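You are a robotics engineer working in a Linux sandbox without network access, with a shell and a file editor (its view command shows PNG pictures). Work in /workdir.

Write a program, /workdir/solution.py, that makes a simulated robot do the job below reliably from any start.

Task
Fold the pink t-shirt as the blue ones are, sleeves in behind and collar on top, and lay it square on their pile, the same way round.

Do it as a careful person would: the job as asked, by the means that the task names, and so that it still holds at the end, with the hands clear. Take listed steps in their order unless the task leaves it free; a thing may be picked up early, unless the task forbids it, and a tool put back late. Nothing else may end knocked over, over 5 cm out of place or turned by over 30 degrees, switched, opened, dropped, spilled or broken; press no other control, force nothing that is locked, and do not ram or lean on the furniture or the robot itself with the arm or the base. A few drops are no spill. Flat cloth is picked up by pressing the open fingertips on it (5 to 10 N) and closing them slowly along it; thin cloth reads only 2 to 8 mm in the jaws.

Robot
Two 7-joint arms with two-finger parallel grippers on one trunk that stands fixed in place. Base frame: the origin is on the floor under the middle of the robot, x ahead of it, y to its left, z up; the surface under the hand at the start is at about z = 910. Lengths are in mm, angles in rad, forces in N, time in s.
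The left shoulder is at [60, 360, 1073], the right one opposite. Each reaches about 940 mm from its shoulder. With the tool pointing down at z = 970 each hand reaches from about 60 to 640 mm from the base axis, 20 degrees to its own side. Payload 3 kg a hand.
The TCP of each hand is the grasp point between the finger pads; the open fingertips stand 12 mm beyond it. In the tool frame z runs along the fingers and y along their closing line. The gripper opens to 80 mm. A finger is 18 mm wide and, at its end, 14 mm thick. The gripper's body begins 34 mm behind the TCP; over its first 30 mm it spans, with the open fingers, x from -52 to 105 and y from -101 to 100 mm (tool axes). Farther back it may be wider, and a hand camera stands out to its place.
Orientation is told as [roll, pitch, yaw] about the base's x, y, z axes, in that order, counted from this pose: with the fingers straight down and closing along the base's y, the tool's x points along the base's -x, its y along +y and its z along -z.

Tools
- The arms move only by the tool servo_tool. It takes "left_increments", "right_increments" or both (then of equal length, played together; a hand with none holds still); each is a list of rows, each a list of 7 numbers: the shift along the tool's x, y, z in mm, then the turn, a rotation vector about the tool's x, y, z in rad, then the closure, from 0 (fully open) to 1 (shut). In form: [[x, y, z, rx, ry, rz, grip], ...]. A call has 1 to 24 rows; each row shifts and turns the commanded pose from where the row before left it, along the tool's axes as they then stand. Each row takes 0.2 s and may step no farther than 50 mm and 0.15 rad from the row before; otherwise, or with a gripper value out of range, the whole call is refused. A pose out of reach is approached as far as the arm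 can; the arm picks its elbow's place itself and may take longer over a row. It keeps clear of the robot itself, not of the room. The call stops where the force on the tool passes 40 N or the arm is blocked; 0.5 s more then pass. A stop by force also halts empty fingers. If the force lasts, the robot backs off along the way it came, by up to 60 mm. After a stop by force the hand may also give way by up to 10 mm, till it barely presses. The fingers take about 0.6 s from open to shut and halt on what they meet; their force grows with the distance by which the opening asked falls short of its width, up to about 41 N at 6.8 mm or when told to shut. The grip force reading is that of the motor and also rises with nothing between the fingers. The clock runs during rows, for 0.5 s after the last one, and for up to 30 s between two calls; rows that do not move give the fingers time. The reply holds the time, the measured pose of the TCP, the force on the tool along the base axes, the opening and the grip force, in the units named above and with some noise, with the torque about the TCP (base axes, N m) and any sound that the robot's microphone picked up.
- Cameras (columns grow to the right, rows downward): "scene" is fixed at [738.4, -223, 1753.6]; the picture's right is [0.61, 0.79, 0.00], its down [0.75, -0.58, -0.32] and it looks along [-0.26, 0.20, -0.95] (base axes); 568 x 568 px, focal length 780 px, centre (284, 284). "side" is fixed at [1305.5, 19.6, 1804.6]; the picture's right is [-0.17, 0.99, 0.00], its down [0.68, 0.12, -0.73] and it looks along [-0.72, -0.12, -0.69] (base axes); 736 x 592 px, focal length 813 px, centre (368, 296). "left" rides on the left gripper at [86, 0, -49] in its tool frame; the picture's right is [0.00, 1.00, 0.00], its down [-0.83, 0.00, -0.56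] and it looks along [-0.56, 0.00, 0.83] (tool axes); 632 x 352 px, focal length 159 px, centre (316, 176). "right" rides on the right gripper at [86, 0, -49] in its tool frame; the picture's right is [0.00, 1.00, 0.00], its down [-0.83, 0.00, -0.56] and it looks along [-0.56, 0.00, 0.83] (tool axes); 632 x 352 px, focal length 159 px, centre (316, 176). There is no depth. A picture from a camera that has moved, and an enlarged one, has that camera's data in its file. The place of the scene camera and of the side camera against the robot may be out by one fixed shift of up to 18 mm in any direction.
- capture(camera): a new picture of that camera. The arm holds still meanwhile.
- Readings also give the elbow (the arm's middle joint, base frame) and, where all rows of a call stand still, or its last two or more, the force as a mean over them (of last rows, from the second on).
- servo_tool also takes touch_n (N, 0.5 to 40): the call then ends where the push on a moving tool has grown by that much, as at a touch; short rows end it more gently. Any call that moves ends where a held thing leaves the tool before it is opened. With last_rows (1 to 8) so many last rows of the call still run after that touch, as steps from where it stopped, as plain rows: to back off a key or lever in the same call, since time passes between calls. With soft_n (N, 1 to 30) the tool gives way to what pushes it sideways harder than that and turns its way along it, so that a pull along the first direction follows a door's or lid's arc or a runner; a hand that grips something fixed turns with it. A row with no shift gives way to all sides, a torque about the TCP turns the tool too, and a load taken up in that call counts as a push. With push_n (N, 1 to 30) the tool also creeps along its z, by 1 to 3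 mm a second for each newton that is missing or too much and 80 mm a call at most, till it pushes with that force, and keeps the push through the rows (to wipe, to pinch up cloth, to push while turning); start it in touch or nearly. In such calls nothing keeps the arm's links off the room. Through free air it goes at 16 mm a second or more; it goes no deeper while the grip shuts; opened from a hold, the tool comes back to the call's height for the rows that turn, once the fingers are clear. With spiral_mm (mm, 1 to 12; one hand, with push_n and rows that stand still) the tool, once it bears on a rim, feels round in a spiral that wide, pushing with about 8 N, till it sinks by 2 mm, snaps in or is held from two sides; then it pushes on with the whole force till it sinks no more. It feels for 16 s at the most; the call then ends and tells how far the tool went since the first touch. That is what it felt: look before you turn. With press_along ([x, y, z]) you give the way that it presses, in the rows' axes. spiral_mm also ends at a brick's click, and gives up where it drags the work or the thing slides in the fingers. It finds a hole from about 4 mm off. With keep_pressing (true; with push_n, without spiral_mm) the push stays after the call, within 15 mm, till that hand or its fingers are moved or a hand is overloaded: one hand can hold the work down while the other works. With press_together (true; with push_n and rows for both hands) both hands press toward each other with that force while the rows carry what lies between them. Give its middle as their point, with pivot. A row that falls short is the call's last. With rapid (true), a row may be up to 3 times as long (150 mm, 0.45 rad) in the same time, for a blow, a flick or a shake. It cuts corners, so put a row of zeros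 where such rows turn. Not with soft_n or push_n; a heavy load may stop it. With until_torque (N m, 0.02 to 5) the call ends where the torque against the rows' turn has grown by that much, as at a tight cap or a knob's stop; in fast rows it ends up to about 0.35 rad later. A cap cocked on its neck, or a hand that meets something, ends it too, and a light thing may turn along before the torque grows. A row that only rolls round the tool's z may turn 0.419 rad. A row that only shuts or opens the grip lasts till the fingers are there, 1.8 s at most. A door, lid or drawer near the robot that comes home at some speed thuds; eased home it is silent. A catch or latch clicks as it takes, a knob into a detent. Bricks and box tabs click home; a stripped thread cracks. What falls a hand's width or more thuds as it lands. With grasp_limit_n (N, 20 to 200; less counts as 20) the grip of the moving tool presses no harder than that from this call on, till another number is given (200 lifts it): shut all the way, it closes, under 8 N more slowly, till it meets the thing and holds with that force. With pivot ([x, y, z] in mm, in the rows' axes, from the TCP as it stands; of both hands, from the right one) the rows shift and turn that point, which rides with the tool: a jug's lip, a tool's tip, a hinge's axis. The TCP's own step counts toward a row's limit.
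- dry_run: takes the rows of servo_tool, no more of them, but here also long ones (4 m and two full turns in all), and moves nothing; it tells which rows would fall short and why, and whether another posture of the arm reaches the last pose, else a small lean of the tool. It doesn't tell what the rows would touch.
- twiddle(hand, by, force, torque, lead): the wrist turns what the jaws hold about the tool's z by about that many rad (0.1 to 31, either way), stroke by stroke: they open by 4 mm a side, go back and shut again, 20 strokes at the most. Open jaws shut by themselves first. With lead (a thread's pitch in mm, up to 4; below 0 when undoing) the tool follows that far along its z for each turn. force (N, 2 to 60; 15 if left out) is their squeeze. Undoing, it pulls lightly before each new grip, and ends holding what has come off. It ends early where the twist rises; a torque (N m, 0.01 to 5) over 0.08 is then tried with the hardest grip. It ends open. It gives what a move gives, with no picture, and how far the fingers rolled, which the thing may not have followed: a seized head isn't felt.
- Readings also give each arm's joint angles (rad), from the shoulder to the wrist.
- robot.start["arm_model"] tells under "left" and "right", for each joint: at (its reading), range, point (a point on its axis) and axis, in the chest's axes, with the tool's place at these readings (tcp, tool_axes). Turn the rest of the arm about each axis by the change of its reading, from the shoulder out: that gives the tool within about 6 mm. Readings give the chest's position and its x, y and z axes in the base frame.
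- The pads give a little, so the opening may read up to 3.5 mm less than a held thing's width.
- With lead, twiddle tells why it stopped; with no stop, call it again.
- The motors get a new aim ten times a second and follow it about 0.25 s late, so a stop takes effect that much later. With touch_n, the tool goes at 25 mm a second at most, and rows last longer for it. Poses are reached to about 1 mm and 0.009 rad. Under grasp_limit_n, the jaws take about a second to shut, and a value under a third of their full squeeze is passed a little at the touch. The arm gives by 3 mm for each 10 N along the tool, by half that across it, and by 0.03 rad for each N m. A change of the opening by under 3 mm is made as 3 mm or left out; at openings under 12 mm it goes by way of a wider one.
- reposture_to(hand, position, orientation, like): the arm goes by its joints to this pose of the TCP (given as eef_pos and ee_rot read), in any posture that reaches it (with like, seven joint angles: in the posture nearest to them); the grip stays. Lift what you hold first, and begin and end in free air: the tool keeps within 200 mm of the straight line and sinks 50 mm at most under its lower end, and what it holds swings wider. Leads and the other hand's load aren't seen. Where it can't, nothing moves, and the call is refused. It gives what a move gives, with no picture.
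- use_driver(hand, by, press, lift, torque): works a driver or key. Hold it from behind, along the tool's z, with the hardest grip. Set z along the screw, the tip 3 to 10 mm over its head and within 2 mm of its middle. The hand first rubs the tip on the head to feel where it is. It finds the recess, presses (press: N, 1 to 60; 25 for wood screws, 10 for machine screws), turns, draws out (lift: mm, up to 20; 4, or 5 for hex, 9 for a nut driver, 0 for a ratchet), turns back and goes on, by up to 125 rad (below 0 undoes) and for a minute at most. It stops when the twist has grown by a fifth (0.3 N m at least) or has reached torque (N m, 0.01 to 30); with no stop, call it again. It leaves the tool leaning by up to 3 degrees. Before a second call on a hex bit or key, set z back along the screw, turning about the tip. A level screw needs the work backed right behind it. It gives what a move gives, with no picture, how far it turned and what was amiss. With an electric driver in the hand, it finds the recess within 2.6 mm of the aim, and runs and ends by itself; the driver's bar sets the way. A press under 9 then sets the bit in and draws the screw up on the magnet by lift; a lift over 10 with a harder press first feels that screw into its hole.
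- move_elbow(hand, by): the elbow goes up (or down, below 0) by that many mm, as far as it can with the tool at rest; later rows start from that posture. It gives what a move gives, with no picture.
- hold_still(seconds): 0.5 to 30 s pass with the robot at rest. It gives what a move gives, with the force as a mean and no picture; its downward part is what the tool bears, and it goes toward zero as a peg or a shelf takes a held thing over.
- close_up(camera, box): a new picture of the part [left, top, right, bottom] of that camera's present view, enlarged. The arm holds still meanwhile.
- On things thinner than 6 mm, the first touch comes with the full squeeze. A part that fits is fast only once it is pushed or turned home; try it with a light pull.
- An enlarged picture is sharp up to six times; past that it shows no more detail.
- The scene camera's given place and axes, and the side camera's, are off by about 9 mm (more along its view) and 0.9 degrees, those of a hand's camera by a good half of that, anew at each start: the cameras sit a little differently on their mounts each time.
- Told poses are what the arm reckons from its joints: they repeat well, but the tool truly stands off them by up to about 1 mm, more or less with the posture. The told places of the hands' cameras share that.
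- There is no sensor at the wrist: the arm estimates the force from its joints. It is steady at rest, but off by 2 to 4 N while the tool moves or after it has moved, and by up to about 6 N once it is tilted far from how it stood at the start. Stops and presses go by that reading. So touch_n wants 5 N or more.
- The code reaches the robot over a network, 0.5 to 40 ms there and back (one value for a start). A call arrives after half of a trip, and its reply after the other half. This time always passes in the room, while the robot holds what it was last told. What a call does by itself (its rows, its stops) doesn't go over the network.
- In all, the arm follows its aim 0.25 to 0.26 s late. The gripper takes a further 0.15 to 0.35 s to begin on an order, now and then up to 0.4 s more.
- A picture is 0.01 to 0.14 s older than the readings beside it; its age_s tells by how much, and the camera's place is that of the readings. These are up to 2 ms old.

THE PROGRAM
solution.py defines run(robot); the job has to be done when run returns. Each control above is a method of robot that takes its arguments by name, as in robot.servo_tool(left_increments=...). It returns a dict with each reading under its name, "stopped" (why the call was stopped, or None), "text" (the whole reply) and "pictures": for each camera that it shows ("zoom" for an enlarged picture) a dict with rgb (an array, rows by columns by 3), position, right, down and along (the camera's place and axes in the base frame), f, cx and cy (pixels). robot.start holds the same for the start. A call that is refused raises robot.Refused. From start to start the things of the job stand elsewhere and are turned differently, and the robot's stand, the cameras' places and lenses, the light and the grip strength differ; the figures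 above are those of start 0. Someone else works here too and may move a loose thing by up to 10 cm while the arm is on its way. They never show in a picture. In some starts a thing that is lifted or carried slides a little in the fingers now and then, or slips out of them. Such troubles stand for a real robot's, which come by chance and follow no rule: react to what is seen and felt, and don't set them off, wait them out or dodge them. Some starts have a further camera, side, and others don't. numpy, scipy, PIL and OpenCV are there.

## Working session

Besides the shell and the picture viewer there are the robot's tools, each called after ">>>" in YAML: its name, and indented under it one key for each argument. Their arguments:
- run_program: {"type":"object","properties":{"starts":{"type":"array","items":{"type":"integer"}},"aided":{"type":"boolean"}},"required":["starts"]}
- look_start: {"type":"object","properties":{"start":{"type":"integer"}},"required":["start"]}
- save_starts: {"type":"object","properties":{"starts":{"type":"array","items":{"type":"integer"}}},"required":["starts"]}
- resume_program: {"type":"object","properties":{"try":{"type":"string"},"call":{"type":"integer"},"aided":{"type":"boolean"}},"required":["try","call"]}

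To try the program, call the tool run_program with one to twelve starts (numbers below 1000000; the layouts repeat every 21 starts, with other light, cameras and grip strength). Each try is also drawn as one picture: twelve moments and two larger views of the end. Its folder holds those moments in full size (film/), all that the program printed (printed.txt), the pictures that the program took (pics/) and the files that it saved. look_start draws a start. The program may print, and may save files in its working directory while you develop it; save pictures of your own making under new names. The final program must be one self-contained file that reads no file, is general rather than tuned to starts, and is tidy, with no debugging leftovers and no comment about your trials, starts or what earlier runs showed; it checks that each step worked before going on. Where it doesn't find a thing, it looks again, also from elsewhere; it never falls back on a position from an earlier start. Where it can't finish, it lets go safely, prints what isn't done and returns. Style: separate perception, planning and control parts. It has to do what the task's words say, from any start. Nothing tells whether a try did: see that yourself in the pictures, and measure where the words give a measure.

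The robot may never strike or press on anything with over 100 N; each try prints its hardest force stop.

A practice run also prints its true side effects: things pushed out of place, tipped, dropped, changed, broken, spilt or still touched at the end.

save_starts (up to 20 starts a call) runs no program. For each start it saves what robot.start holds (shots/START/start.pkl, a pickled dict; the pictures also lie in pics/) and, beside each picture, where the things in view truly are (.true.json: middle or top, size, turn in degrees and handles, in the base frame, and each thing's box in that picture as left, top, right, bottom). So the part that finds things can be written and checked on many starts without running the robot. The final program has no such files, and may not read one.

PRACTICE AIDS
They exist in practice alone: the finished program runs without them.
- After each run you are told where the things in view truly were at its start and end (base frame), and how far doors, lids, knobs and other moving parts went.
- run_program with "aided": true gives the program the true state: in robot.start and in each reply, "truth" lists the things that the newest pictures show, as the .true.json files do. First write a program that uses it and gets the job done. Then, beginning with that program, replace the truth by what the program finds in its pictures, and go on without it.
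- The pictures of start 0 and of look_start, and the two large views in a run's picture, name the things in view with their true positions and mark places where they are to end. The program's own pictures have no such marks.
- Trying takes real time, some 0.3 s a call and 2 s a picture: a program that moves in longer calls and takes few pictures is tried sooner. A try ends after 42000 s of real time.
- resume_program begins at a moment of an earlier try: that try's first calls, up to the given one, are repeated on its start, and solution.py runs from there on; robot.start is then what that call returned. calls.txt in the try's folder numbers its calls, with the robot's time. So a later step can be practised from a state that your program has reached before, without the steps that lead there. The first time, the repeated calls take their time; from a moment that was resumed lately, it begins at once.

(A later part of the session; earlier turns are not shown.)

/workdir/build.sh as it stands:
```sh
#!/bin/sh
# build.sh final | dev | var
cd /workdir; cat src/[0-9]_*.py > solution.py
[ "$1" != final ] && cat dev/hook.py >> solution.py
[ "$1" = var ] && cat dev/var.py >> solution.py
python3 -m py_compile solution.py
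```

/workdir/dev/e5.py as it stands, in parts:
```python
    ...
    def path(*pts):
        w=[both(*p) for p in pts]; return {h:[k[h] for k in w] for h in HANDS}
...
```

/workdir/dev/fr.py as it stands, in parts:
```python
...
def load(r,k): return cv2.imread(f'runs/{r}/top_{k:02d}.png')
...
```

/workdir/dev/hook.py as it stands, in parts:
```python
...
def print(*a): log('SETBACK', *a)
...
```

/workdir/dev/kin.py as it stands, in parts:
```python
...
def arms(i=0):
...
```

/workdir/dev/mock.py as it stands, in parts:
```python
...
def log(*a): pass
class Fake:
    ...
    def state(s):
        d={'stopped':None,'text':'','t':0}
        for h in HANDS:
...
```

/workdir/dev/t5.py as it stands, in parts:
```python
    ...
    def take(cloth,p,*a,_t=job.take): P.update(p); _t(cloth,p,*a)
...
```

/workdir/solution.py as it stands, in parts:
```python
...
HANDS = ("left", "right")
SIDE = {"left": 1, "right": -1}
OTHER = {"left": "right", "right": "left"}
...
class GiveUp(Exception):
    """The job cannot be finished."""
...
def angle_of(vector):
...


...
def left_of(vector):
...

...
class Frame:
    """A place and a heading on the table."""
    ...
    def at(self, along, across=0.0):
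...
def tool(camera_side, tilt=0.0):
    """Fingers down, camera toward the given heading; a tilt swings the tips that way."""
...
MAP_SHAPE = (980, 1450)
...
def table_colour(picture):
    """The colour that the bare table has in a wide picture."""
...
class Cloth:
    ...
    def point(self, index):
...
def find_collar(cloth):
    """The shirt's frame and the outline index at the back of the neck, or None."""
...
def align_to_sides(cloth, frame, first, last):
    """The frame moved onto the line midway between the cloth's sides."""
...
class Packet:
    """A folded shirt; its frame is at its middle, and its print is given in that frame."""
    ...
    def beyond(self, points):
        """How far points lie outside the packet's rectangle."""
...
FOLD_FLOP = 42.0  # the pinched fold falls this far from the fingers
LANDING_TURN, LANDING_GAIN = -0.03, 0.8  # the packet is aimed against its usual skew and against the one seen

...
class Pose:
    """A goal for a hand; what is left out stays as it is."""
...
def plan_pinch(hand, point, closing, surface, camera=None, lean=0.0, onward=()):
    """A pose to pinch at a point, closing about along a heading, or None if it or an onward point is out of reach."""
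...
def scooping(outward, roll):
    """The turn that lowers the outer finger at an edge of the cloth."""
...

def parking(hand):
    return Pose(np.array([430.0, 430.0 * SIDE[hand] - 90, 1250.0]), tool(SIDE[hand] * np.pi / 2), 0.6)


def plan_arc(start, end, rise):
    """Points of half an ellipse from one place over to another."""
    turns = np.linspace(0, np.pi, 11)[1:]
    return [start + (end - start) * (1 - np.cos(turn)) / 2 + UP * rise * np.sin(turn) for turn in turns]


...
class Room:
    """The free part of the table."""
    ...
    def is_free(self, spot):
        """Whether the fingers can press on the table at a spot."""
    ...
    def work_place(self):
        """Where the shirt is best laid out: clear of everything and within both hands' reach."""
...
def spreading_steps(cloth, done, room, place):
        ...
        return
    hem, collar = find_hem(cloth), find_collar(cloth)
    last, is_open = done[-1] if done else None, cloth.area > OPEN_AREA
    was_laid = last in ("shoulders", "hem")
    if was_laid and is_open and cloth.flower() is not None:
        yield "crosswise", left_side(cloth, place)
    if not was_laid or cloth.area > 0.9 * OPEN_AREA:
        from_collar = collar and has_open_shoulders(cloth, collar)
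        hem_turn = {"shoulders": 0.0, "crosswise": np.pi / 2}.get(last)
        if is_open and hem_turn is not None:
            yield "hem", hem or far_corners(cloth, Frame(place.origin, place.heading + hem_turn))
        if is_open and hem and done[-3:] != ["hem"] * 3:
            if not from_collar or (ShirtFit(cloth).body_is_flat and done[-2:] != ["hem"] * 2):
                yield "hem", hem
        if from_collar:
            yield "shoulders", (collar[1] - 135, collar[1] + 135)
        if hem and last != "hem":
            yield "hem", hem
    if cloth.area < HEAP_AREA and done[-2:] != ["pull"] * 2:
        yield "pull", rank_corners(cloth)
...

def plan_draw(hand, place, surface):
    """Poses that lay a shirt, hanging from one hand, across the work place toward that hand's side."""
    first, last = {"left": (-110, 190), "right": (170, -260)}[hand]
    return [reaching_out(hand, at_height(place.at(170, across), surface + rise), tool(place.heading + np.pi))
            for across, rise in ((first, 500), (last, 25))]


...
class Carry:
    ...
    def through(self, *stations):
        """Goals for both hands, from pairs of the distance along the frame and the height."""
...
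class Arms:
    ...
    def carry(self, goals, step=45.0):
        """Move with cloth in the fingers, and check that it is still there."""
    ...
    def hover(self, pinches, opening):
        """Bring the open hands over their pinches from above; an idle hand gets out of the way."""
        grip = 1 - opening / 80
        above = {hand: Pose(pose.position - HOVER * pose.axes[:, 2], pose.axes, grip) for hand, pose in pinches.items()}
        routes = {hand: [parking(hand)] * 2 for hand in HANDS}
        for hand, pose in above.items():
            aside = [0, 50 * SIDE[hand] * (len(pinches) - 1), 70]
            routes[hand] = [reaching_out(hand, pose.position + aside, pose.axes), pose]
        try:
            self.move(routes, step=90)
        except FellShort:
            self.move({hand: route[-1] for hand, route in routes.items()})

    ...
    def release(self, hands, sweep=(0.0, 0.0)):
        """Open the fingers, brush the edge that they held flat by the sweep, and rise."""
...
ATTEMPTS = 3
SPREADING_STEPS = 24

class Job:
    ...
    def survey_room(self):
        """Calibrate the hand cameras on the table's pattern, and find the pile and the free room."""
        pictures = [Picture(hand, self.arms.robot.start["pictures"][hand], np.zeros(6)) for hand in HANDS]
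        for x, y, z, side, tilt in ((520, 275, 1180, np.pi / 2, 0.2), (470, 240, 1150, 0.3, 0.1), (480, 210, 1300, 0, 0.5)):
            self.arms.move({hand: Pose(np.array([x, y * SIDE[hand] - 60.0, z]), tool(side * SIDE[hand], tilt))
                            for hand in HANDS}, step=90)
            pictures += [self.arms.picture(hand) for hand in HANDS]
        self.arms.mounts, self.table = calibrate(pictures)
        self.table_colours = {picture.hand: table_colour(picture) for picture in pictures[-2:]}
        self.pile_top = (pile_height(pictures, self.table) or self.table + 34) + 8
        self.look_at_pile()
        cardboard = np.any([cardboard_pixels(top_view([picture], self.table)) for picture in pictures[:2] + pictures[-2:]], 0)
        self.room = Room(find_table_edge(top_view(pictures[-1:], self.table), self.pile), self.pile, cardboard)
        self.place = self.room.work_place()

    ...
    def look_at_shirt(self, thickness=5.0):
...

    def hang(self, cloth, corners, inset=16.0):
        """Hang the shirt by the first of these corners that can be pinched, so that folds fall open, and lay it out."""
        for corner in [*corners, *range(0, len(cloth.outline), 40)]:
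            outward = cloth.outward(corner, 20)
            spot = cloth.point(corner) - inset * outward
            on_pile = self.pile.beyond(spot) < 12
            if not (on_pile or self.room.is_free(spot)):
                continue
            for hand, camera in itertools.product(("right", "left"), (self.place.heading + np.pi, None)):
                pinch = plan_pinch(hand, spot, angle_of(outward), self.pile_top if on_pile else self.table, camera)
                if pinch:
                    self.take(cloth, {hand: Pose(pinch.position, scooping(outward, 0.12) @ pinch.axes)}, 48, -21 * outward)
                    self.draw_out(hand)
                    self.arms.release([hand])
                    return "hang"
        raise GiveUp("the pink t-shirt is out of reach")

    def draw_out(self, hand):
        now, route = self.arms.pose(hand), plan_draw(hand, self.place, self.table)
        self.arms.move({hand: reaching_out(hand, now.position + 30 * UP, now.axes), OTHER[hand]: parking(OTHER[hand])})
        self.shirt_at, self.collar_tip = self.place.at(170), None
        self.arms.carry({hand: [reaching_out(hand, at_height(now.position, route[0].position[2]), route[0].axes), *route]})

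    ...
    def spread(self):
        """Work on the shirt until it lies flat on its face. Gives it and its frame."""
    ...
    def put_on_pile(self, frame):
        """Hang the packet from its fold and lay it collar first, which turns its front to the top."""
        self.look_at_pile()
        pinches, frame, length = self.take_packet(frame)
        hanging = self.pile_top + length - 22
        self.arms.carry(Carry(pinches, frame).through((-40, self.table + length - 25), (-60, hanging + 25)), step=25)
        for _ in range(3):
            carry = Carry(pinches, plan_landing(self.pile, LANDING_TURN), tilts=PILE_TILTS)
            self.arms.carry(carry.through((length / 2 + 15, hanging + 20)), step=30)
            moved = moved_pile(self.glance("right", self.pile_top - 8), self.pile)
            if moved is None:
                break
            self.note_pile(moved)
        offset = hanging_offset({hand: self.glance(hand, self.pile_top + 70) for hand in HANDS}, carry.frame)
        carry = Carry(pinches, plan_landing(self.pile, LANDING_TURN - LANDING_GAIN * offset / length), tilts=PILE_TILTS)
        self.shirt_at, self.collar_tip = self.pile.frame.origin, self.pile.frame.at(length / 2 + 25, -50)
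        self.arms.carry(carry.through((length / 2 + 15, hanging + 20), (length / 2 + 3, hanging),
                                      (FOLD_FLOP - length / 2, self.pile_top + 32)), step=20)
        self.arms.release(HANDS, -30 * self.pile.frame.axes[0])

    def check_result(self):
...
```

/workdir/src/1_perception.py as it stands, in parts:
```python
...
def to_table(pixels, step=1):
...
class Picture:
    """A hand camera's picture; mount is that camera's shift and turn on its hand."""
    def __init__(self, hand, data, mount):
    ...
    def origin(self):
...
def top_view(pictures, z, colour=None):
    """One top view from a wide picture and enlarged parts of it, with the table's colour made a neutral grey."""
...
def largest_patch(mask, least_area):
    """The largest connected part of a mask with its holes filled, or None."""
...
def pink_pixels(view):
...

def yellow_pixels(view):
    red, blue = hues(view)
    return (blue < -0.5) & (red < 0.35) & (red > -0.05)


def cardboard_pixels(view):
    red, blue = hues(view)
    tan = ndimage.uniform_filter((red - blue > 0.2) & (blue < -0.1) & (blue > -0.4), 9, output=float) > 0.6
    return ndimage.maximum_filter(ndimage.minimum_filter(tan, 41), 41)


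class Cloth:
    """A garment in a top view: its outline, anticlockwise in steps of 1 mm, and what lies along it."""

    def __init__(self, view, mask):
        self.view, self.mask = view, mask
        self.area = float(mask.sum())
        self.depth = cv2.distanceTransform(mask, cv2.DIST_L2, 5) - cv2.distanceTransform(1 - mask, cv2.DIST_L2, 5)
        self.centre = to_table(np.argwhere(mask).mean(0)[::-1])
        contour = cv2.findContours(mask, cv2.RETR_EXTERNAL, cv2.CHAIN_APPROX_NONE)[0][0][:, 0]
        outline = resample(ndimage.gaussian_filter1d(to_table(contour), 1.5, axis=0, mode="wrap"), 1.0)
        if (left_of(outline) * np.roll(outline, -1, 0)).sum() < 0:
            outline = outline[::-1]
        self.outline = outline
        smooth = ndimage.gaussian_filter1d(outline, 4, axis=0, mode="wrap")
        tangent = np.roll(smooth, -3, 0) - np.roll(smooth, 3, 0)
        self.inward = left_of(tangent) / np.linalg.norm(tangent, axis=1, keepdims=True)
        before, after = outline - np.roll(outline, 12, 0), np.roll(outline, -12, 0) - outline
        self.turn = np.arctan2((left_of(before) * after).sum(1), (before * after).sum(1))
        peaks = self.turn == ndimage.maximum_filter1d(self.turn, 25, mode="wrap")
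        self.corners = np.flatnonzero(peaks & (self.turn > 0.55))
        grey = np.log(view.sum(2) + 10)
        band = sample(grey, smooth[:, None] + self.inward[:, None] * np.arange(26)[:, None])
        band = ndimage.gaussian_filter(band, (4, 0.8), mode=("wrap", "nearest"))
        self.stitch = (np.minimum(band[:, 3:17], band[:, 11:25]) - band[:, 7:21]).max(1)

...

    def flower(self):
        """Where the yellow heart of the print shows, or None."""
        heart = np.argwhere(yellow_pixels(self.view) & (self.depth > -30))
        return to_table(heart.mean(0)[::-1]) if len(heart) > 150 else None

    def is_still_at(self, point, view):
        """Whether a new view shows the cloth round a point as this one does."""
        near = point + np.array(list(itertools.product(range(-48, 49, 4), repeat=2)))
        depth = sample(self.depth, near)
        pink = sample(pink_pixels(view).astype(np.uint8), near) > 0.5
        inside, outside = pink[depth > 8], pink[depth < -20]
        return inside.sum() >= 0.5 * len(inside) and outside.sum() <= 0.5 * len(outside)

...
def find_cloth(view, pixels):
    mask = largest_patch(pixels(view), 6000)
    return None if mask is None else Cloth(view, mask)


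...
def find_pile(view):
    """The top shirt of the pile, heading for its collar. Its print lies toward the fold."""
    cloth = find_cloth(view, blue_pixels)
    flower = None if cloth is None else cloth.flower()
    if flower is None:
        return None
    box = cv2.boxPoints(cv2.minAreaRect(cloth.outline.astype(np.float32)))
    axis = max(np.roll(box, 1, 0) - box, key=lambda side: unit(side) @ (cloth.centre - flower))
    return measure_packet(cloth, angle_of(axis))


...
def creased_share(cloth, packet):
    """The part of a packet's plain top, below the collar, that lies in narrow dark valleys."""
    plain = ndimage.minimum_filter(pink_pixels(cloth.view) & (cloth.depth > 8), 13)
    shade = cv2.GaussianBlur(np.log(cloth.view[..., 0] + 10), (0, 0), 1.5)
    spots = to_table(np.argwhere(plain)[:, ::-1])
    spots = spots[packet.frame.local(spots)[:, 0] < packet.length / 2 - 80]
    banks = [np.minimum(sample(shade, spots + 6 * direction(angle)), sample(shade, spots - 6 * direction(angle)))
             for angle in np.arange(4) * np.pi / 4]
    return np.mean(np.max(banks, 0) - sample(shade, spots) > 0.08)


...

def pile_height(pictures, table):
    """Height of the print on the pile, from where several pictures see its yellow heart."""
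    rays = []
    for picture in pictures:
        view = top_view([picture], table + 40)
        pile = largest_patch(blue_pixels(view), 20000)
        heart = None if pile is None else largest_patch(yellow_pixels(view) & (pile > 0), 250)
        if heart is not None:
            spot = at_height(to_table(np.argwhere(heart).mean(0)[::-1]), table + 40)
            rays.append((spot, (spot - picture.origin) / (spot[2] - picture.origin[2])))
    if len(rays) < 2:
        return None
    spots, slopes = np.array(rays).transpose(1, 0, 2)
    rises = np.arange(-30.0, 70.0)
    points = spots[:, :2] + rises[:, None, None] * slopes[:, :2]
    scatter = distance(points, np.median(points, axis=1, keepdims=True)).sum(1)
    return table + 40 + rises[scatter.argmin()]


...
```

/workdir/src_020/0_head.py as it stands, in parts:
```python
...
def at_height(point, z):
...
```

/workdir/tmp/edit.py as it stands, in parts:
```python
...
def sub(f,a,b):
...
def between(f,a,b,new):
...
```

```bash
cd /workdir && for s in 52 53; do echo == $s; awk '/^RESULT/{f=1} f' runs/021_start$s/log.txt | head -34 | cut -c1-330; done
```

```text
== 52
RESULT good
SETBACK Starting over: FORCED.
162[look_at_shirt/look] t=237.2 w=3965  |l [453, 302, 1294] F[1, 0, 0] 79.8 |r [430, -520, 1251] F[1, 1, 0] 32.1 
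LOOK 10 call 165 area 42384 collar True hem False flat False {'collar': 0, 'side': 0, 'corner': 0, 'hem': 0} -inf (0.28, 1000.0)
STEP hang
166[take/hover] t=240.8 w=3976  |l [430, 341, 1250] F[0, 0, 0] 31.8 |r [558, 242, 1038] F[2, 1, -1] 48.2 
STILL True 1.0 0.0
168[take/pinch] t=242.0 w=3988  |l [430, 341, 1250] F[-1, 0, 0] 31.8 |r [549, 249, 974] F[1, -1, 1] 48.2 
169[take/pinch] t=243.1 w=4021  |l [430, 341, 1250] F[-1, 0, 0] 31.8 |r [548, 249, 969] F[0, 0, 1] 48.2 
170[take/pinch] t=246.3 w=4137  |l [430, 341, 1250] F[0, 0, 0] 31.8 |r [527, 252, 965] F[4, 0, 5] 6.4 
171[hang/draw_out] t=247.3 w=4166 stopped in row 1 (right hand): the held thing left the tool; the commanded pose is now the measured one |l [431, 340, 1250] F[0, 1, 0] 31.8 |r [526, 253, 991] F[0, 1, 0] 0.0 ['stopped in row 1 (right hand): the held thing left the tool; the commanded pose is now the measured one']
SETBACK Looking again: a move was stopped: stopped in row 1 (right hand): the held thing left the tool; the commanded pose is now the measured one.
172[look_at_shirt/look] t=250.6 w=4176  |l [452, 302, 1294] F[0, 0, 1] 79.8 |r [431, -519, 1252] F[0, -1, 0] 32.1 
LOOK 11 call 175 area 41887 collar True hem False flat False {'collar': 0, 'side': 0, 'corner': 0, 'hem': 0} -inf (0.27, 998.0)
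STEP hang
176[take/hover] t=254.0 w=4186  |l [430, 340, 1250] F[0, 0, 0] 31.8 |r [530, 253, 1050] F[0, 2, 0] 48.0 ['right hand out of reach, approached as far as the arm can: row 11 (row 11: the arm is stretched; short by 6.0 mm and 0.017 rad)']
STILL True 1.0 0.0
178[take/pinch] t=256.3 w=4220  |l [430, 340, 1250] F[-1, 1, 0] 31.8 |r [522, 252, 973] F[1, 1, 0] 48.0 
179[take/pinch] t=257.4 w=4258  |l [430, 340, 1250] F[-1, 1, 0] 31.8 |r [521, 252, 968] F[3, -1, 5] 48.0 
180[take/pinch] t=260.5 w=4374  |l [430, 340, 1250] F[0, 1, -1] 31.8 |r [500, 251, 967] F[2, 0, 5] 2.8 
181[hang/draw_out] t=261.3 w=4399  |l [430, 340, 1250] F[-1, 1, 0] 31.8 |r [500, 252, 992] F[0, 0, 1] 2.5 
182[draw_out/carry] t=263.5 w=4481 stopped in row 9 (right hand): the force on the tool passed its limit at 47 N (the readings are from after the stop) (hand on the other arm); the commanded pose is now the measured one |l [432, 345, 1263] F[0, 0, 0] 31.8 |r [501, 249, 1239] F[2, 0, -1] 2.4 ['right hand out of reach, approached 
SETBACK Looking again: a move was stopped: stopped in row 9 (right hand): the force on the tool passed its limit at 47 N (the readings are from after the stop) (hand on the other arm); the commanded pose is now the measured one.
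183[let_go/draw_out] t=264.3 w=4511  |l [430, 346, 1262] F[-2, 16, 24] 31.8 |r [505, 246, 1253] F[3, -15, -26] 2.4 ['stops so far: 1, the hardest at 47 N']
184[draw_out/carry] t=265.1 w=4542 stopped in row 2 (right hand): the force on the tool passed its limit at 47 N (the readings are from after the stop) (hand on the other arm); the commanded pose is now the measured one |l [432, 350, 1264] F[1, 2, -1] 31.8 |r [507, 249, 1256] F[0, 2, -2] 2.2 ['right hand out of reach, approached
SETBACK Letting go where the hands are: a move was stopped: stopped in row 2 (right hand): the force on the tool passed its limit at 47 N (the readings are from after the stop) (hand on the other arm); the commanded pose is now the measured one.
185[let_go/release] t=267.8 w=4599  |l [431, 349, 1266] F[1, 0, 0] 31.8 |r [491, 229, 1342] F[1, 0, -1] 32.3 ['stops so far: 2, the hardest at 47 N']
186[look_at_shirt/look] t=269.9 w=4603  |l [431, 339, 1250] F[0, 1, 0] 31.8 |r [452, -83, 1294] F[2, -1, -1] 79.9 ['stops so far: 2, the hardest at 47 N']
188[look_at_shirt/look] t=272.5 w=4610  |l [455, 312, 1294] F[1, 0, 0] 79.8 |r [425, -520, 1249] F[0, -1, 0] 32.1 ['stops so far: 2, the hardest at 47 N']
LOOK 12 call 191 area 35186 collar False hem False flat False {'collar': 0, 'side': 0, 'corner': 0, 'hem': 0} -inf (0.23, 1017.0)
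STEP hang
192[take/hover] t=276.7 w=4622  |l [430, 340, 1250] F[0, 0, 0] 31.6 |r [535, 205, 1042] F[1, 1, 0] 48.0 ['stops so far: 2, the hardest at 47 N']
STILL False 0.98 0.83
SETBACK Looking again: the pink t-shirt is not where it was seen.
== 53
RESULT good
SETBACK Starting over: FORCED.
176[look_at_shirt/look] t=263.3 w=4827  |l [453, 302, 1293] F[0, 0, -1] 80.0 |r [431, -519, 1250] F[-1, -2, 0] 32.3 
LOOK 11 call 179 area 43995 collar True hem False flat False {'collar': 113, 'side': 187, 'corner': 160, 'hem': 179} 25.0 (0.28, 989.0)
STEP hang
180[take/hover] t=267.2 w=4838  |l [430, 340, 1249] F[0, -2, 0] 31.9 |r [513, 252, 1046] F[-3, 0, 0] 48.3 
STILL True 1.0 0.0
182[take/pinch] t=268.4 w=4854  |l [430, 340, 1249] F[0, -2, 0] 31.9 |r [507, 252, 972] F[-1, -1, 1] 48.3 
183[take/pinch] t=269.5 w=4890  |l [430, 340, 1250] F[0, -2, 0] 31.9 |r [505, 252, 966] F[0, 0, 3] 48.3 
184[take/pinch] t=272.4 w=4996  |l [430, 340, 1250] F[-1, -2, 0] 31.9 |r [484, 254, 965] F[0, -2, 8] 6.3 
185[hang/draw_out] t=273.7 w=5038  |l [430, 340, 1250] F[0, -1, 0] 31.9 |r [484, 254, 992] F[-2, 0, 1] 2.1 
186[draw_out/carry] t=275.9 w=5105 stopped in row 9 (left hand): the force on the tool passed its limit at 56 N (the readings are from after the stop); the commanded pose is now the measured one |l [432, 346, 1267] F[0, -3, -2] 31.9 |r [482, 254, 1257] F[-4, 0, 2] 2.1 ['right hand out of reach, approached as far as the arm can: 
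SETBACK Looking again: a move was stopped: stopped in row 9 (left hand): the force on the tool passed its limit at 56 N (the readings are from after the stop); the commanded pose is now the measured one.
187[let_go/draw_out] t=276.9 w=5127 stopped in row 1 (right hand): the force on the tool passed its limit at 40 N (the readings are from after the stop) (hand on the other arm); the commanded pose is now the measured one |l [433, 347, 1264] F[0, 0, 0] 31.9 |r [483, 253, 1267] F[-3, -1, 0] 2.1 ['stops so far: 2, the hardest at 56
SETBACK Letting go where the hands are: a move was stopped: stopped in row 1 (right hand): the force on the tool passed its limit at 40 N (the readings are from after the stop) (hand on the other arm); the commanded pose is now the measured one.
188[let_go/release] t=279.4 w=5183  |l [433, 347, 1265] F[0, -1, -1] 31.9 |r [467, 237, 1341] F[-1, -1, 2] 32.1 ['right hand out of reach, approached as far as the arm can: row 8 (row 8: the arm would meet the other arm; short by 8.0 mm and 0.0 rad)', 'stops so far: 2, the hardest at 56 N']
189[look_at_shirt/look] t=281.9 w=5189  |l [430, 340, 1250] F[0, 0, -1] 31.9 |r [453, -93, 1294] F[-3, -1, 1] 80.0 ['stops so far: 2, the hardest at 56 N']
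191[look_at_shirt/look] t=284.4 w=5198  |l [453, 315, 1293] F[0, -2, -1] 79.6 |r [429, -520, 1249] F[-2, -1, 0] 31.9 ['stops so far: 2, the hardest at 56 N']
LOOK 12 call 194 area 46212 collar False hem False flat False {'collar': 0, 'side': 0, 'corner': 0, 'hem': 0} -inf (0.27, 995.0)
STEP hang
195[take/hover] t=287.4 w=5208  |l [431, 340, 1252] F[-1, 0, -2] 32.3 |r [351, 340, 1115] F[-1, 0, 0] 31.9 ['left hand out of reach, approached as far as the arm can: row 11 (row 11: the arm would meet the other arm; short by 3.0 mm and 0.105 rad)', 'right hand out of reach, approached as far as the arm can: row 11 (row 11: the 
196[take/hover] t=288.6 w=5211  |l [431, 338, 1253] F[0, -1, -1] 32.3 |r [351, 340, 1117] F[-2, -1, 0] 48.1 ['right hand out of reach, approached as far as the arm can: row 1 (row 1: the arm would meet the other arm; short by 30.0 mm and 0.087 rad)', 'stops so far: 2, the hardest at 56 N']
SETBACK Looking again: a move fell short.
197[look_at_shirt/look] t=291.3 w=5218  |l [452, 282, 1293] F[-1, -2, -1] 80.0 |r [433, -520, 1247] F[0, 1, 0] 31.9 ['stops so far: 2, the hardest at 56 N']
LOOK 13 call 200 area 38336 collar False hem False flat False {'collar': 0, 'side': 0, 'corner': 0, 'hem': 0} -inf (0.27, 995.0)
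STEP hang
201[take/hover] t=295.1 w=5231  |l [432, 336, 1252] F[0, -1, 0] 31.9 |r [361, 331, 1115] F[-2, 0, 1] 31.9 ['left hand out of reach, approached as far as the arm can: row 11 (row 11: the arm would meet the other arm; short by 4.0 mm and 0.087 rad)', 'right hand out of reach, approached as far as the arm can: row 11 (row 11: the a
202[take/hover] t=296.3 w=5234  |l [432, 337, 1252] F[-1, 0, -1] 31.9 |r [361, 331, 1115] F[-2, 0, 1] 48.1 ['right hand out of reach, approached as far as the arm can: row 1 (row 1: the arm would meet the other arm; short by 31.0 mm and 0.087 rad)', 'stops so far: 2, the hardest at 56 N']
SETBACK Looking again: a move fell short.
203[look_at_shirt/look] t=299.6 w=5243  |l [452, 285, 1293] F[0, -2, -1] 80.0 |r [431, -519, 1254] F[-1, 1, -1] 31.9 ['stops so far: 2, the hardest at 56 N']
LOOK 14 call 206 area 38339 collar False hem False flat False {'collar': 0, 'side': 0, 'corner': 0, 'hem': 0} -inf (0.27, 995.0)
STEP hang
207[take/hover] t=302.6 w=5252  |l [431, 337, 1253] F[0, -1, 0] 31.9 |r [370, 326, 1119] F[-2, 1, 1] 31.9 ['left hand out of reach, approached as far as the arm can: row 11 (row 11: the arm would meet the other arm; short by 6.0 mm and 0.14 rad)', 'right hand out of reach, approached as far as the arm can: row 11 (row 11: the ar
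208[take/hover] t=304.6 w=5258  |l [431, 336, 1254] F[-1, -1, -1] 31.9 |r [370, 323, 1120] F[-2, -1, 2] 48.1 ['right hand out of reach, approached as far as the arm can: row 1 (row 1: the arm would meet the other arm; short by 32.0 mm and 0.087 rad)', 'stops so far: 2, the hardest at 56 N']
```

```bash
cd /workdir && cat > dev/t7.py <<'E'
"""print detector check over all saved top views"""
import glob,pickle,sys
from multiprocessing import Pool
exec(''.join(open(f'src/{n}.py').read() for n in('0_head','1_perception')))
def one(a):
    f,px=a; px=globals()[px]
    v=cv2.imread(f)[...,::-1].astype('f4'); c=find_cloth(v,px)
    if c is None: return None
    own=px(v); level=v[...,:2].min(2); base=np.median(level[own&(c.mask>0)])
    pale=(level>1.2*base)&~own&(c.mask>0)
    p=largest_patch(pale,20)
    if p is not None: p=cv2.morphologyEx(p,cv2.MORPH_OPEN,cv2.getStructuringElement(cv2.MORPH_ELLIPSE,(25,25)))
    a=0 if p is None else int(p.sum())
    h=int((yellow_pixels(v)&(c.depth>3)).sum())
    d=None
    if a and c.flower() is not None: d=(to_table(np.argwhere(p).mean(0)[::-1])-c.flower()).round().tolist()
    return f,h,a,d
if __name__=='__main__':
    old=pickle.load(open('tmp/t7.pkl','rb'))
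    fs=[(f,'pink_pixels') for f,h,a,d in old if h>30 or a>300]+[(f,'blue_pixels') for f in glob.glob('runs/02*/pile_*.png')]
    R=[r for r in Pool(2).map(one,fs) if r]; pickle.dump(R,open('tmp/t7b.pkl','wb')); print(len(R))
E
python3 dev/t7.py; python3 - <<'E'
import pickle,numpy as np
R=pickle.load(open('/workdir/tmp/t7b.pkl','rb')); nm=lambda f:f[5:].replace('_start','s').replace('/top_','/')[:-4]
print('heart<=150 & patch>900:',[(nm(f),h,a) for f,h,a,d in R if h<=150 and a>900])
print('heart>150 & patch<2800:',[(nm(f),h,a) for f,h,a,d in R if h>150 and a<2800])
for k in('top','pile'):
  D=np.array([d for f,h,a,d in R if h>400 and a>2800 and d and k in f]); print(len(D),D.mean(0),D.std(0),np.abs(D).max(0))
  print(np.percentile([a for f,h,a,d in R if h>400 and k in f],[0,5,25,50,100]))
E
```

```text
292
heart<=150 & patch>900: [('019s23/14', 119, 1443), ('019s30/10', 0, 3260), ('019s30/13', 0, 4014), ('019s36/02', 123, 1205), ('019s37/12', 0, 3139), ('019s37/13', 0, 1089), ('020s22/17', 114, 2314), ('020s22/22', 0, 4164), ('020s29/02', 101, 1714), ('021s47/12', 0, 1080), ('021s48/10', 0, 1239), ('021s49/12', 0, 1037), ('021s59/09', 97, 4106), ('021s59/11', 55, 4139), ('021s59/12', 54, 4029)]
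heart>150 & patch<2800: [('019s28/13', 185, 625), ('020s29/11', 154, 2065), ('020s33/12', 522, 2756), ('020s39/19', 273, 0), ('020s40/04', 273, 2112), ('020s42/18', 188, 0), ('021s49/14', 352, 1646), ('021s52/16', 332, 1436), ('021s53/04', 310, 2763), ('021s56/08', 219, 1496), ('021s57/15', 322, 2172), ('021s60/08', 424, 2360), ('021s60/10', 549, 2262)]
151 [ 1.19205298 -0.27152318] [3.84934024 1.99314645] [20. 10.]
[2262. 3065. 3664. 3813. 5153.]
19 [-1.73684211  1.05263158] [0.44034738 0.51028209] [2. 2.]
[4201.  4202.8 4262.  4349.  4703. ]
```

```bash
cd /workdir && python3 dev/seq.py 200 7 520 runs/019_start30/top_10.png runs/019_start30/top_13.png runs/019_start37/top_12.png runs/020_start22/top_22.png runs/021_start47/top_12.png runs/021_start48/top_10.png runs/020_start33/top_12.png
```

```text
(no output)
```

View /workdir/tmp/a.png

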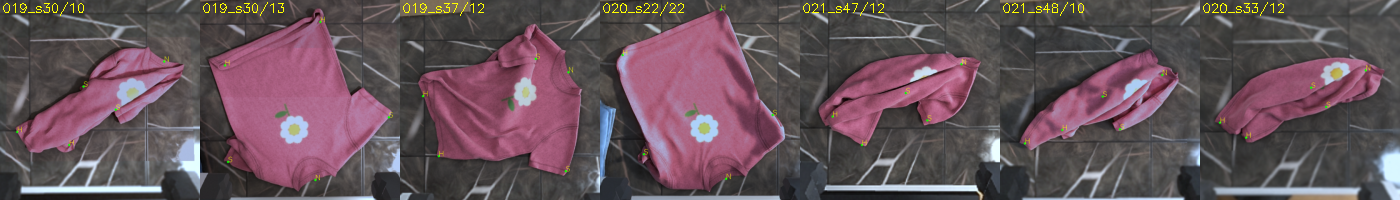

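```bash
cd /workdir && head -30 dev/t4.py dev/t5.py dev/t6.py | cut -c1-220; cat tmp/edit.py; cat dev/first.py; ls runs/021_start45/pics | head -30; sed -n 1,12p runs/021_start45/calls.txt | cut -c1-200
```

```text
==> dev/t4.py <==
"""plans for stored looks: step chosen, reach problems"""
import sys; sys.argv=sys.argv[:1]+sys.argv[1:]
exec(open('dev/mock.py').read().split("if __name__")[0])
import glob
for a in sys.argv[1:]:
    run,ks=a.split(':'); 
    for k in eval(ks):
        job=setup(run,[k]); job.survey_room(); c=job.look_at_shirt(); out=[]
        for done in [eval(os.environ.get("DONE","[]"))]:
            step,holds=plan_spreading(c,done,[],job.room,job.place); job.arms.robot.bad.clear()
            try:
                r={'pull':job.pull_open,'hang':job.hang,'shoulders':job.lay_from_shoulders}.get(step,lambda c,h:job.lay_from_corners(c,h,step,True))(c,holds)
            except (Setback,GiveUp) as e: r=repr(e)
            out.append((step,r,[(b[0],tuple(map(int,b[1])),b[2]) for b in sorted(job.arms.robot.bad)[:2]]))
            break
        print(run[-7:],k,*out)

==> dev/t5.py <==
exec(open('dev/mock.py').read().split("if __name__")[0])
from first import after_lay
import glob
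for d in sorted(glob.glob('runs/018_start*')):
    k=int(after_lay(d)[0][-6:-4])
    job=setup(d[5:],[k]); job.survey_room(); c=job.look_at_shirt(); job.pile_top=914
    tip=job.pile.frame.at(117+25,-50); job.arms.hover_=job.arms.hover; P={}
    def take(cloth,p,*a,_t=job.take): P.update(p); _t(cloth,p,*a)
    job.take=take
    job.hang(c,[c.nearest(tip)])
    print(d[-7:],job.pile.is_under(c),[(h,job.pile.frame.local(p.position[:2]).round(),round(camera_side(p.axes),2),p.axes[:,2].round(2)) for h,p in P.items()],[(b[0],tuple(map(int,b[1])),b[2]) for b in sorted(job.arms.r

==> dev/t6.py <==
exec(open('dev/mock.py').read().split("if __name__")[0])
import glob
from fr import flat_index
for d in sorted(glob.glob('runs/018_start*')):
    job=setup(d[5:],[flat_index(d[5:])]); job.survey_room(); c=job.look_at_shirt(); P={}
    def take(cloth,p,*a,_t=job.take): P.update(p); _t(cloth,p,*a)
    job.take=take
    try: r=job.lay_crosswise(c,left_side(c,job.place))
    except Setback as e: r=e
    print(d[-7:],r,[(h[0],np.int_(p.position[:2]).tolist(),round(camera_side(p.axes),2)) for h,p in P.items()],[(b[0],tuple(map(int,b[1])),b[2]) for b in sorted(job.arms.robot.bad)[:3]])
import re
def sub(f,a,b):
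    s=open(f'src/{f}').read(); assert s.count(a)==1,(f,a[:60],s.count(a)); open(f'src/{f}','w').write(s.replace(a,b))
def between(f,a,b,new):
    s=open(f'src/{f}').read(); i=s.index(a); j=s.index(b,i+1) if b else len(s); open(f'src/{f}','w').write(s[:i]+new+s[j:])
H,P,L,C,J='0_head.py','1_perception.py','2_planning.py','3_control.py','4_job.py'
"""helper: files of the looks taken right after a lay-down"""
import re
def after_lay(d):
    out=[];flag=False
    for l in open(d+'/log.txt'):
        if l.startswith('PILE'): flag=True
        if l.startswith('LOOK') and flag: out.append(f'{d}/top_{int(l.split()[1]):02d}.png'); flag=False
    return out
000_left.json
000_left.png
000_right.json
000_right.png
000_scene.json
000_scene.png
000_side.json
000_side.png
002_left.json
002_left.png
003_right.json
003_right.png
005_left.json
005_left.png
006_right.json
006_right.png
009_left.json
009_left.png
010_right.json
010_right.png
013_left.json
013_left.png
014_zoom.json
014_zoom.png
015_zoom.json
015_zoom.png
017_right.json
017_right.png
020_right.json
020_right.png
1 1.8 s servo_tool
2 1.8 s capture
3 1.8 s capture
4 3.3 s servo_tool
5 3.3 s capture
6 3.4 s capture
7 5.1 s servo_tool
8 5.1 s capture
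9 5.2 s capture
10 10.8 s servo_tool
11 10.8 s capture
12 10.9 s close_up
```

```bash
cd /workdir && cat dev/mock.py | cut -c1-240; grep -h ROOM runs/02*/log.txt | cut -c1-60 | awk '{print $2, $3}' | cut -c1-30 | awk '{printf "%.1f/%.1f ", $1, $2}'; for s in 53 58 48 47 49 52; do grep -n "fold_in_half/release" runs/021_start$s/log.txt | head -1 | cut -c1-80; done
```

```text
"""Kinematic stand-in: replays stored top views to catch coding errors. mock.py RUN look,look,... [TUNE overrides]"""
import sys,pickle,os,re
src=''.join(open(f'/workdir/src/{n}').read() for n in sorted(os.listdir('/workdir/src')) if n[0].isdigit())
exec(src)
def top_view(*a): return np.zeros(MAP_SHAPE+(3,),'f4')
Cloth.is_still_at=lambda *a:True
def log(*a): pass
class Fake:
    class Refused(Exception): pass
    def __init__(s):
        s.P={'left':np.array([430.,340,1250]),'right':np.array([430.,-520,1250])}; s.R={h:tool(SIDE[h]*np.pi/2) for h in HANDS}; s.w={h:80. for h in HANDS}; s.start=s.state(); s.rows=0; s.bad=set()
    def state(s):
        d={'stopped':None,'text':'','t':0}
        for h in HANDS:
            d[h+'_eef_pos']=s.P[h].copy(); d[h+'_ee_rot']=Rotation.from_matrix(s.R[h]@np.diag([-1.,1,-1])).as_euler('xyz'); d[h+'_width']=s.w[h]; d[h+'_wrist_force']=np.zeros(3)
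        return d
    def hold_still(s,seconds): return s.state()
    def servo_tool(s,left_increments=None,right_increments=None,rapid=False,**k):
        assert not(left_increments and right_increments) or len(left_increments)==len(right_increments)
        for h,rows in(('left',left_increments),('right',right_increments)):
            for r in rows or []:
                assert len(rows)<=24 and np.linalg.norm(r[:3])<=50*(3 if rapid else 1) and np.linalg.norm(r[3:6])<=.15*(3 if rapid else 1) and 0<=r[6]<=1,r
                s.P[h]=s.P[h]+s.R[h]@r[:3]; s.R[h]=s.R[h]@rotation(r[3:6]); s.w[h]=max(3,80*(1-r[6]))
                if not in_reach(h,s.P[h],s.R[h]): s.bad.add((h,tuple(np.int_(s.P[h]/50)*50),int(posture(h,s.P[h],s.R[h])[0])))
            if rows and 'push_n' in k: s.P[h][2]=926
        s.rows+=len(left_increments or right_increments)
        if VERBOSE: print(sys._getframe(3).f_code.co_name,sys._getframe(4).f_code.co_name,*[f'{h[0]} {np.int_(s.P[h])} z{s.R[h][:,2].round(2)}' for h in HANDS])
        return s.state()
VERBOSE=os.environ.get('V')
def setup(run,looks):
    job=Job(Fake()); d=pickle.load(open(f'/workdir/runs/{run}/top_{looks[0]:02d}.pkl','rb')); it=iter(looks)
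    def survey():
        job.table,job.pile_top=d['table'],d['top']; job.table_colours=dict(left=0,right=0); job.pile=Packet(Frame(*d['pile'][:2]),*d['pile'][2:4],np.array([-48.,0])); job.arms.picture=lambda h:None; job.place=Frame(*d['place'])
        job.room=Room(Frame(np.array([job.pile.corners()[:,0].min()-10,0]),0.),job.pile,np.zeros(MAP_SHAPE,bool))
    job.survey_room=survey; job.look_at_pile=lambda:None
    job.look_at_shirt=lambda z=None:find_cloth(cv2.imread(f'/workdir/runs/{run}/top_{next(it):02d}.png')[...,::-1].astype('f4'),pink_pixels)
    return job
if __name__=='__main__':
    for o in sys.argv[3:] or ['']:
        if o: globals().update(eval(f'dict({o})'))
        job=setup(sys.argv[1],list(map(int,sys.argv[2].split(','))))
        try: job.run(); job.stand_clear()
        except (GiveUp,Setback,StopIteration) as e: print('ended',repr(e))
        print(o,'rows',job.arms.robot.rows,'out of reach',sorted(job.arms.robot.bad)[:4])
910.6/952.6 912.9/954.9 909.9/952.9 908.9/950.9 910.3/953.3 909.9/951.9 910.7/952.7 910.4/952.4 908.9/951.9 910.3/953.3 910.5/953.5 911.6/953.6 907.7/951.7 909.5/951.5 911.9/953.9 911.0/953.0 910.6/952.6 910.0/952.0 912.5/954.5 911.4/953.4 909.7/952.7 911.0/953.0 909.2/952.2 911.1/954.1 114:146[fold_in_half/release] t=229.3 w=3973  |l [284, -92, 1039] F[0, 0, -1] 32
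91:115[fold_in_half/release] t=185.3 w=2878  |l [362, -153, 1039] F[2, 0, -1] 32
85:104[fold_in_half/release] t=175.2 w=2838  |l [365, -198, 1042] F[-1, 0, 0] 32
101:126[fold_in_half/release] t=210.5 w=3423  |l [322, -151, 1039] F[-1, 2, 1] 3
100:124[fold_in_half/release] t=193.7 w=2977  |l [358, -195, 1042] F[-2, 0, -1] 
100:132[fold_in_half/release] t=201.7 w=3137  |l [272, -85, 1040] F[0, 0, 1] 31.
```

```bash
cd /workdir && cp -r src src_021 && python3 - <<'E'
exec(open('tmp/edit.py').read())
between(P,'def yellow_pixels','def cardboard_pixels','')
sub(P,'''    def __init__(self, view, mask):
        self.view, self.mask = view, mask
''','''    def __init__(self, view, plain, mask):
        self.view, self.plain, self.mask = view, plain, mask
''')
between(P,'    def flower(self):','    def is_still_at','''    def flower(self, least_area=2000):
        """Where the white blossom of the print shows, or None."""
        inside, level = self.mask > 0, self.view[..., :2].min(2)
        pale = largest_patch(inside & ~self.plain & (level > 1.2 * np.median(level[inside & self.plain])), least_area)
        if pale is None:
            return None
        blossom = np.argwhere(cv2.morphologyEx(pale, cv2.MORPH_OPEN, cv2.getStructuringElement(cv2.MORPH_ELLIPSE, (25, 25))))
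        return to_table(blossom.mean(0)[::-1]) if len(blossom) > least_area else None

''')
sub(P,'''    mask = largest_patch(pixels(view), 6000)
    return None if mask is None else Cloth(view, mask)
''','''    plain = pixels(view)
    mask = largest_patch(plain, 6000)
    return None if mask is None else Cloth(view, plain, mask)
''')
sub(P,'pink_pixels(cloth.view) & (cloth.depth > 8)','cloth.plain & (cloth.depth > 8)')
between(P,'def pile_height','    if len(rays) < 2','''def pile_height(pictures, table):
    """Height of the print on the pile, from where several pictures see its whole blossom."""
    rays = []
    for picture in pictures:
        cloth = find_cloth(top_view([picture], table + 40), blue_pixels)
        flower = None if cloth is None else cloth.flower(3400)
        if flower is not None:
            spot = at_height(flower, table + 40)
            rays.append((spot, (spot - picture.origin) / (spot[2] - picture.origin[2])))
''')
sub(P,'''    flower = None if cloth is None else cloth.flower()
    shift =''','''    flower = None if cloth is None else cloth.flower(3400)
    shift =''')
E
cat > dev/t8.py <<'E'
import glob,pickle,json,re,sys
exec(''.join(open(f'src/{n}.py').read() for n in('0_head','1_perception')))
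for d in sorted(glob.glob('runs/02[01]_start*')):
    p=pickle.load(open(d+'/top_01.pkl','rb')); pics=[]
    for n in('000_left','000_right','002_left','003_right','005_left','006_right','009_left','010_right'):
        f=glob.glob(f'{d}/pics/{n}.json')
        if not f: continue
        j=json.load(open(f[0])); j['rgb']=cv2.imread(f[0][:-5]+'.png')[...,::-1].copy(); h=n.split('_')[1]
        pics.append(Picture(h,j,p['mounts'][h]))
    ar=[]
    for q in pics:
        c=find_cloth(top_view([q],p['table']+40),blue_pixels); ar.append(int(c is not None and c.flower(3400) is not None))
    print(d[5:],len(pics),ar,round(p['top']-p['table'],1),round((pile_height(pics,p['table']) or 0)+8-p['table'],1))
E
cat runs/021_start45/pics/002_left.json | head -c 500; echo; python3 dev/t8.py
```

```text
{"position": [519.9, 290.6, 1245.1], "right": [1.0, -0.005, 0.0004], "down": [-0.0048, -0.9222, 0.3867], "along": [-0.0016, -0.3867, -0.9222], "f": 158.9, "cx": 316.0, "cy": 176.0, "age_s": 0.112}
020_start22 8 [1, 0, 0, 0, 1, 1, 1, 1] 42.0 44.0
020_start25 6 [1, 1, 1, 1, 1, 1] 42.0 42.0
020_start29 6 [1, 0, 1, 1, 1, 1] 43.0 44.0
020_start33 6 [1, 1, 1, 1, 1, 1] 42.0 44.0
020_start35 6 [0, 0, 1, 0, 1, 1] 43.0 44.0
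020_start38 6 [0, 0, 1, 1, 1, 1] 42.0 44.0
020_start39 6 [0, 1, 1, 1, 1, 1] 42.0 43.0
020_start40 8 [1, 1, 1, 1, 1, 1, 1, 1] 42.0 43.0
020_start42 8 [0, 1, 1, 1, 1, 1, 1, 1] 43.0 44.0
020_start44 8 [0, 0, 1, 1, 1, 1, 1, 1] 43.0 44.0
020_start51 8 [0, 1, 1, 1, 1, 1, 1, 1] 43.0 43.0
020_start55 8 [1, 0, 1, 1, 1, 1, 1, 1] 42.0 43.0
021_start45 8 [1, 0, 1, 1, 1, 1, 1, 1] 44.0 45.0
021_start47 8 [0, 1, 1, 1, 1, 1, 1, 1] 42.0 43.0
021_start48 6 [0, 0, 1, 1, 1, 1] 42.0 43.0
021_start49 8 [0, 1, 1, 1, 1, 1, 1, 1] 42.0 43.0
021_start52 8 [1, 1, 1, 1, 1, 1, 1, 1] 42.0 44.0
021_start53 6 [0, 0, 1, 0, 1, 1] 42.0 42.0
021_start56 8 [0, 1, 1, 1, 1, 1, 1, 1] 42.0 43.0
021_start57 8 [1, 0, 1, 0, 1, 1, 1, 1] 42.0 43.0
021_start58 8 [1, 0, 1, 0, 1, 1, 1, 1] 43.0 44.0
021_start59 8 [1, 0, 1, 0, 1, 1, 1, 1] 42.0 44.0
021_start60 8 [1, 1, 1, 0, 1, 1, 1, 1] 43.0 44.0
021_start63 6 [0, 0, 1, 1, 1, 1] 43.0 44.0
```

```bash
cd /workdir && python3 - <<'E'
exec(open('tmp/edit.py').read())
sub(J,'or self.table + 34) + 8','or self.table + 35) + 7')
between(L,'def parking','def plan_arc','''def parking(hand, busy_at=(0.0, 0.0)):
    """Where an idle hand waits, well to its own side of the place at which the other works."""
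    aside = max(430 - 90 * SIDE[hand], 330 + busy_at[1] * SIDE[hand])
    return Pose(np.array([430.0, aside * SIDE[hand], 1250.0]), tool(SIDE[hand] * np.pi / 2), 0.6)


''')
sub(C,'''        routes = {hand: [parking(hand)] * 2 for hand in HANDS}
        for hand, pose in above.items():
''','''        routes = {OTHER[hand]: [parking(OTHER[hand], pose.position)] * 2 for hand, pose in above.items()}
        for hand, pose in above.items():
''')
sub(J,'OTHER[hand]: parking(OTHER[hand])})\n        self.shirt_at, self.collar_tip','OTHER[hand]: parking(OTHER[hand], now.position)})\n        self.shirt_at, self.collar_tip')
between(J,'    def hang(self','    def draw_out','''    def hang(self, cloth, corners, inset=16.0):
        """Hang the shirt by the first of these corners that can be pinched, so that folds fall open, and lay it out."""
        for corner in [*corners, *range(0, len(cloth.outline), 40)]:
            outward = cloth.outward(corner, 20)
            spot = cloth.point(corner) - inset * outward
            choice = plan_hanging_pinch(spot, outward, self.room, self.place, self.pile_top, self.table)
            if choice:
                hand, pinch, drift = choice
                self.take(cloth, {hand: pinch}, 52, drift)
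                self.draw_out(hand)
                self.arms.release([hand])
                return "hang"
        raise GiveUp("the pink t-shirt is out of reach")

''')
sub(L,'def plan_draw(hand','''def plan_hanging_pinch(spot, outward, room, place, pile_top, table):
    """Hand, pinch and drift for taking the shirt at its edge, or None.

    On the table one finger scoops the edge up. On the pile, which that would drag along, both close along the edge.
    """
    on_pile = room.pile.beyond(spot) < -8
    hands = ("right", "left") if spot[1] < 270 else ("left",)
    for hand, camera in itertools.product(hands, (place.heading + np.pi, None)):
        if on_pile:
            pinch = plan_pinch(hand, spot, angle_of(left_of(outward)), pile_top, camera)
            if pinch:
                return hand, pinch, np.zeros(2)
        elif room.is_free(spot):
            pinch = plan_pinch(hand, spot, angle_of(outward), table, camera)
            if pinch:
                return hand, Pose(pinch.position, scooping(outward, 0.12) @ pinch.axes), -23 * outward
    return None


def plan_draw(hand''')
sub(J,'self.pile.frame.at(length / 2 + 25, -50)','self.pile.frame.at(length / 2 - 10)')
sub(J,'''        self.arms.carry(carry.through((length / 2 + 15, hanging + 20), (length / 2 + 3, hanging),
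''','''        self.arms.carry(carry.through((length / 2 + 15 + LAY_BEYOND, hanging + 20), (length / 2 + 3 + LAY_BEYOND, hanging - LAY_SINK),
''')
sub(L,'LANDING_TURN, LANDING_GAIN =','LAY_BEYOND, LAY_SINK = 0.0, 0.0\nLANDING_TURN, LANDING_GAIN =')
sub(L,'''        hem_turn = {"shoulders": 0.0, "crosswise": np.pi / 2}.get(last)
''','''        hem_turn = {"shoulders": 0.0, "crosswise": np.pi / 2}.get(last)
        if last == "hem" and not from_collar and done[-3:] != ["hem"] * 3:
            hem_turn = 0.0
''')
E
cat > dev/mkres.py <<'E'
"""mkres.py 'dict of overrides' : builds solution.py that resumes after the half fold of known tries"""
import sys,pickle,re,glob,os
exec(''.join(open(f'src/{n}.py').read() for n in('0_head','1_perception')))
cache='tmp/res_states.pkl'; S=pickle.load(open(cache,'rb')) if os.path.exists(cache) else {}
for r in open('dev/res_tries.txt').read().split():
    if any(s['name']==r for s in S.values()): continue
    d='runs/'+r; Ls=open(d+'/log.txt').read().split('\n'); i=next(i for i,l in enumerate(Ls) if 'fold_in_half/release' in l)
    k=int([l for l in Ls[:i] if l.startswith('LOOK')][-1].split()[1]); p=pickle.load(open(f'{d}/top_{k:02d}.pkl','rb'))
    s=find_cloth(cv2.imread(f'{d}/top_{k:02d}.png')[...,::-1].astype('f4'),pink_pixels); col=find_collar(s); F=align_to_sides(s,col[0] if col else Frame(*p['place']),60,380)
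    m=re.search(r'edge Frame\(origin=array\((\[.*?\])\), heading=(?:np.float64\()?([-\d.e]+)',[l for l in Ls if l.startswith('ROOM')][0])
    t=float(re.search(r' t=([\d.]+)',Ls[i]).group(1)); ls=lambda x:np.asarray(x).tolist()
    S[t]=dict(name=r,call=int(Ls[i].split('[')[0]),table=float(p['table']),top=float(p['top']),mounts={h:ls(v) for h,v in p['mounts'].items()},pile=[ls(x) for x in p['pile']],edge=[eval(m.group(1)),float(m.group(2))],frame=[ls(F.origin),float(F.heading)])
pickle.dump(S,open(cache,'wb')); print({s['name']:s['call'] for s in S.values()})
os.system('./build.sh dev')
open('solution.py','a').write(f'\n_STATES={S!r}\n_OVER={sys.argv[1]}\n'+open('dev/res.py').read())
E
cat > dev/res.py <<'E'
def _resumed(self):
    s = _STATES[min(_STATES, key=lambda t: abs(t - self.arms.state['t']))]
    over = dict(_OVER.get('all', {}), **_OVER.get(s['name'][9:], {})); globals().update(over); log('RESUME', s['name'], over)
    self.table, self.pile_top = s['table'], s['top']; self.arms.mounts = {h: np.array(v) for h, v in s['mounts'].items()}
    self.arms.grip = {h: 0.6 for h in HANDS}
    p = s['pile']; self.pile = Packet(Frame(np.array(p[0]), p[1]), p[2], p[3], np.array(p[4]))
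    self.room = Room(Frame(np.array(s['edge'][0]), s['edge'][1]), self.pile, np.zeros(MAP_SHAPE, bool)); self.place = self.room.work_place()
    self.table_colours = {h: table_colour(self.arms.picture(h)) for h in HANDS}
    frame = Frame(np.array(s['frame'][0]), s['frame'][1]); self.shirt_at = frame.at(110)
    self.put_on_pile(frame)
    try: self.check_result()
    except Setback: pass
    if over.get('OFF'):
        globals()['SPREADING_STEPS'] = over['OFF']
        try: self.spread()
        except GiveUp: self.look_at_shirt()
Job.run = _resumed
E
echo 021_start53 021_start58 021_start48 021_start47 021_start49 021_start52 > dev/res_tries.txt
python3 dev/mkres.py "{'all':dict(LAY_BEYOND=20,LAY_SINK=30,OFF=1)}" && python3 -m py_compile solution.py && python3 dev/mock.py 019_start27 1,2,3,4,5,6,7,8 "" ; python3 dev/t5.py 2>&1 | tail -12; grep -c . runs/021_start53/calls.txt; sed -n 144,148p runs/021_start53/calls.txt
```

```text
{'021_start53': 146, '021_start58': 115, '021_start48': 104, '021_start47': 126, '021_start49': 124, '021_start52': 132}
 rows 485 out of reach [('right', (np.int64(750), np.int64(-150), np.int64(1000)), 705)]
_start1 True [('right', array([ 99., -47.]), np.float64(3.06), array([-0.,  0., -1.]))] []
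start12 True [('right', array([ 95., -10.]), np.float64(-3.12), array([-0., -0., -1.]))] []
start13 True [('right', array([ 94., -37.]), np.float64(-3.08), array([-0., -0., -1.]))] []
start14 True [('right', array([ 97., -38.]), np.float64(2.96), array([-0.,  0., -1.]))] []
start15 True [('right', array([ 96., -40.]), np.float64(2.95), array([-0.,  0., -1.]))] []
start16 True [('left', array([ 95., -32.]), np.float64(2.68), array([-0.,  0., -1.]))] []
start17 True [('right', array([ 83., -56.]), np.float64(2.93), array([-0.,  0., -1.]))] []
start18 True [('right', array([ 92., -50.]), np.float64(3.11), array([-0.,  0., -1.]))] []
start19 True [('right', array([ 98., -51.]), np.float64(3.12), array([-0.,  0., -1.]))] []
_start4 True [('right', array([ 96., -44.]), np.float64(-3.14), array([-0., -0., -1.]))] []
_start7 True [('right', array([ 93., -45.]), np.float64(-3.09), array([-0., -0., -1.]))] []
_start8 True [('right', array([ 84., -54.]), np.float64(3.08), array([-0.,  0., -1.]))] []
282
144 217.4 s servo_tool
145 222.0 s servo_tool
146 229.3 s servo_tool
147 231.6 s servo_tool
148 231.6 s capture
```

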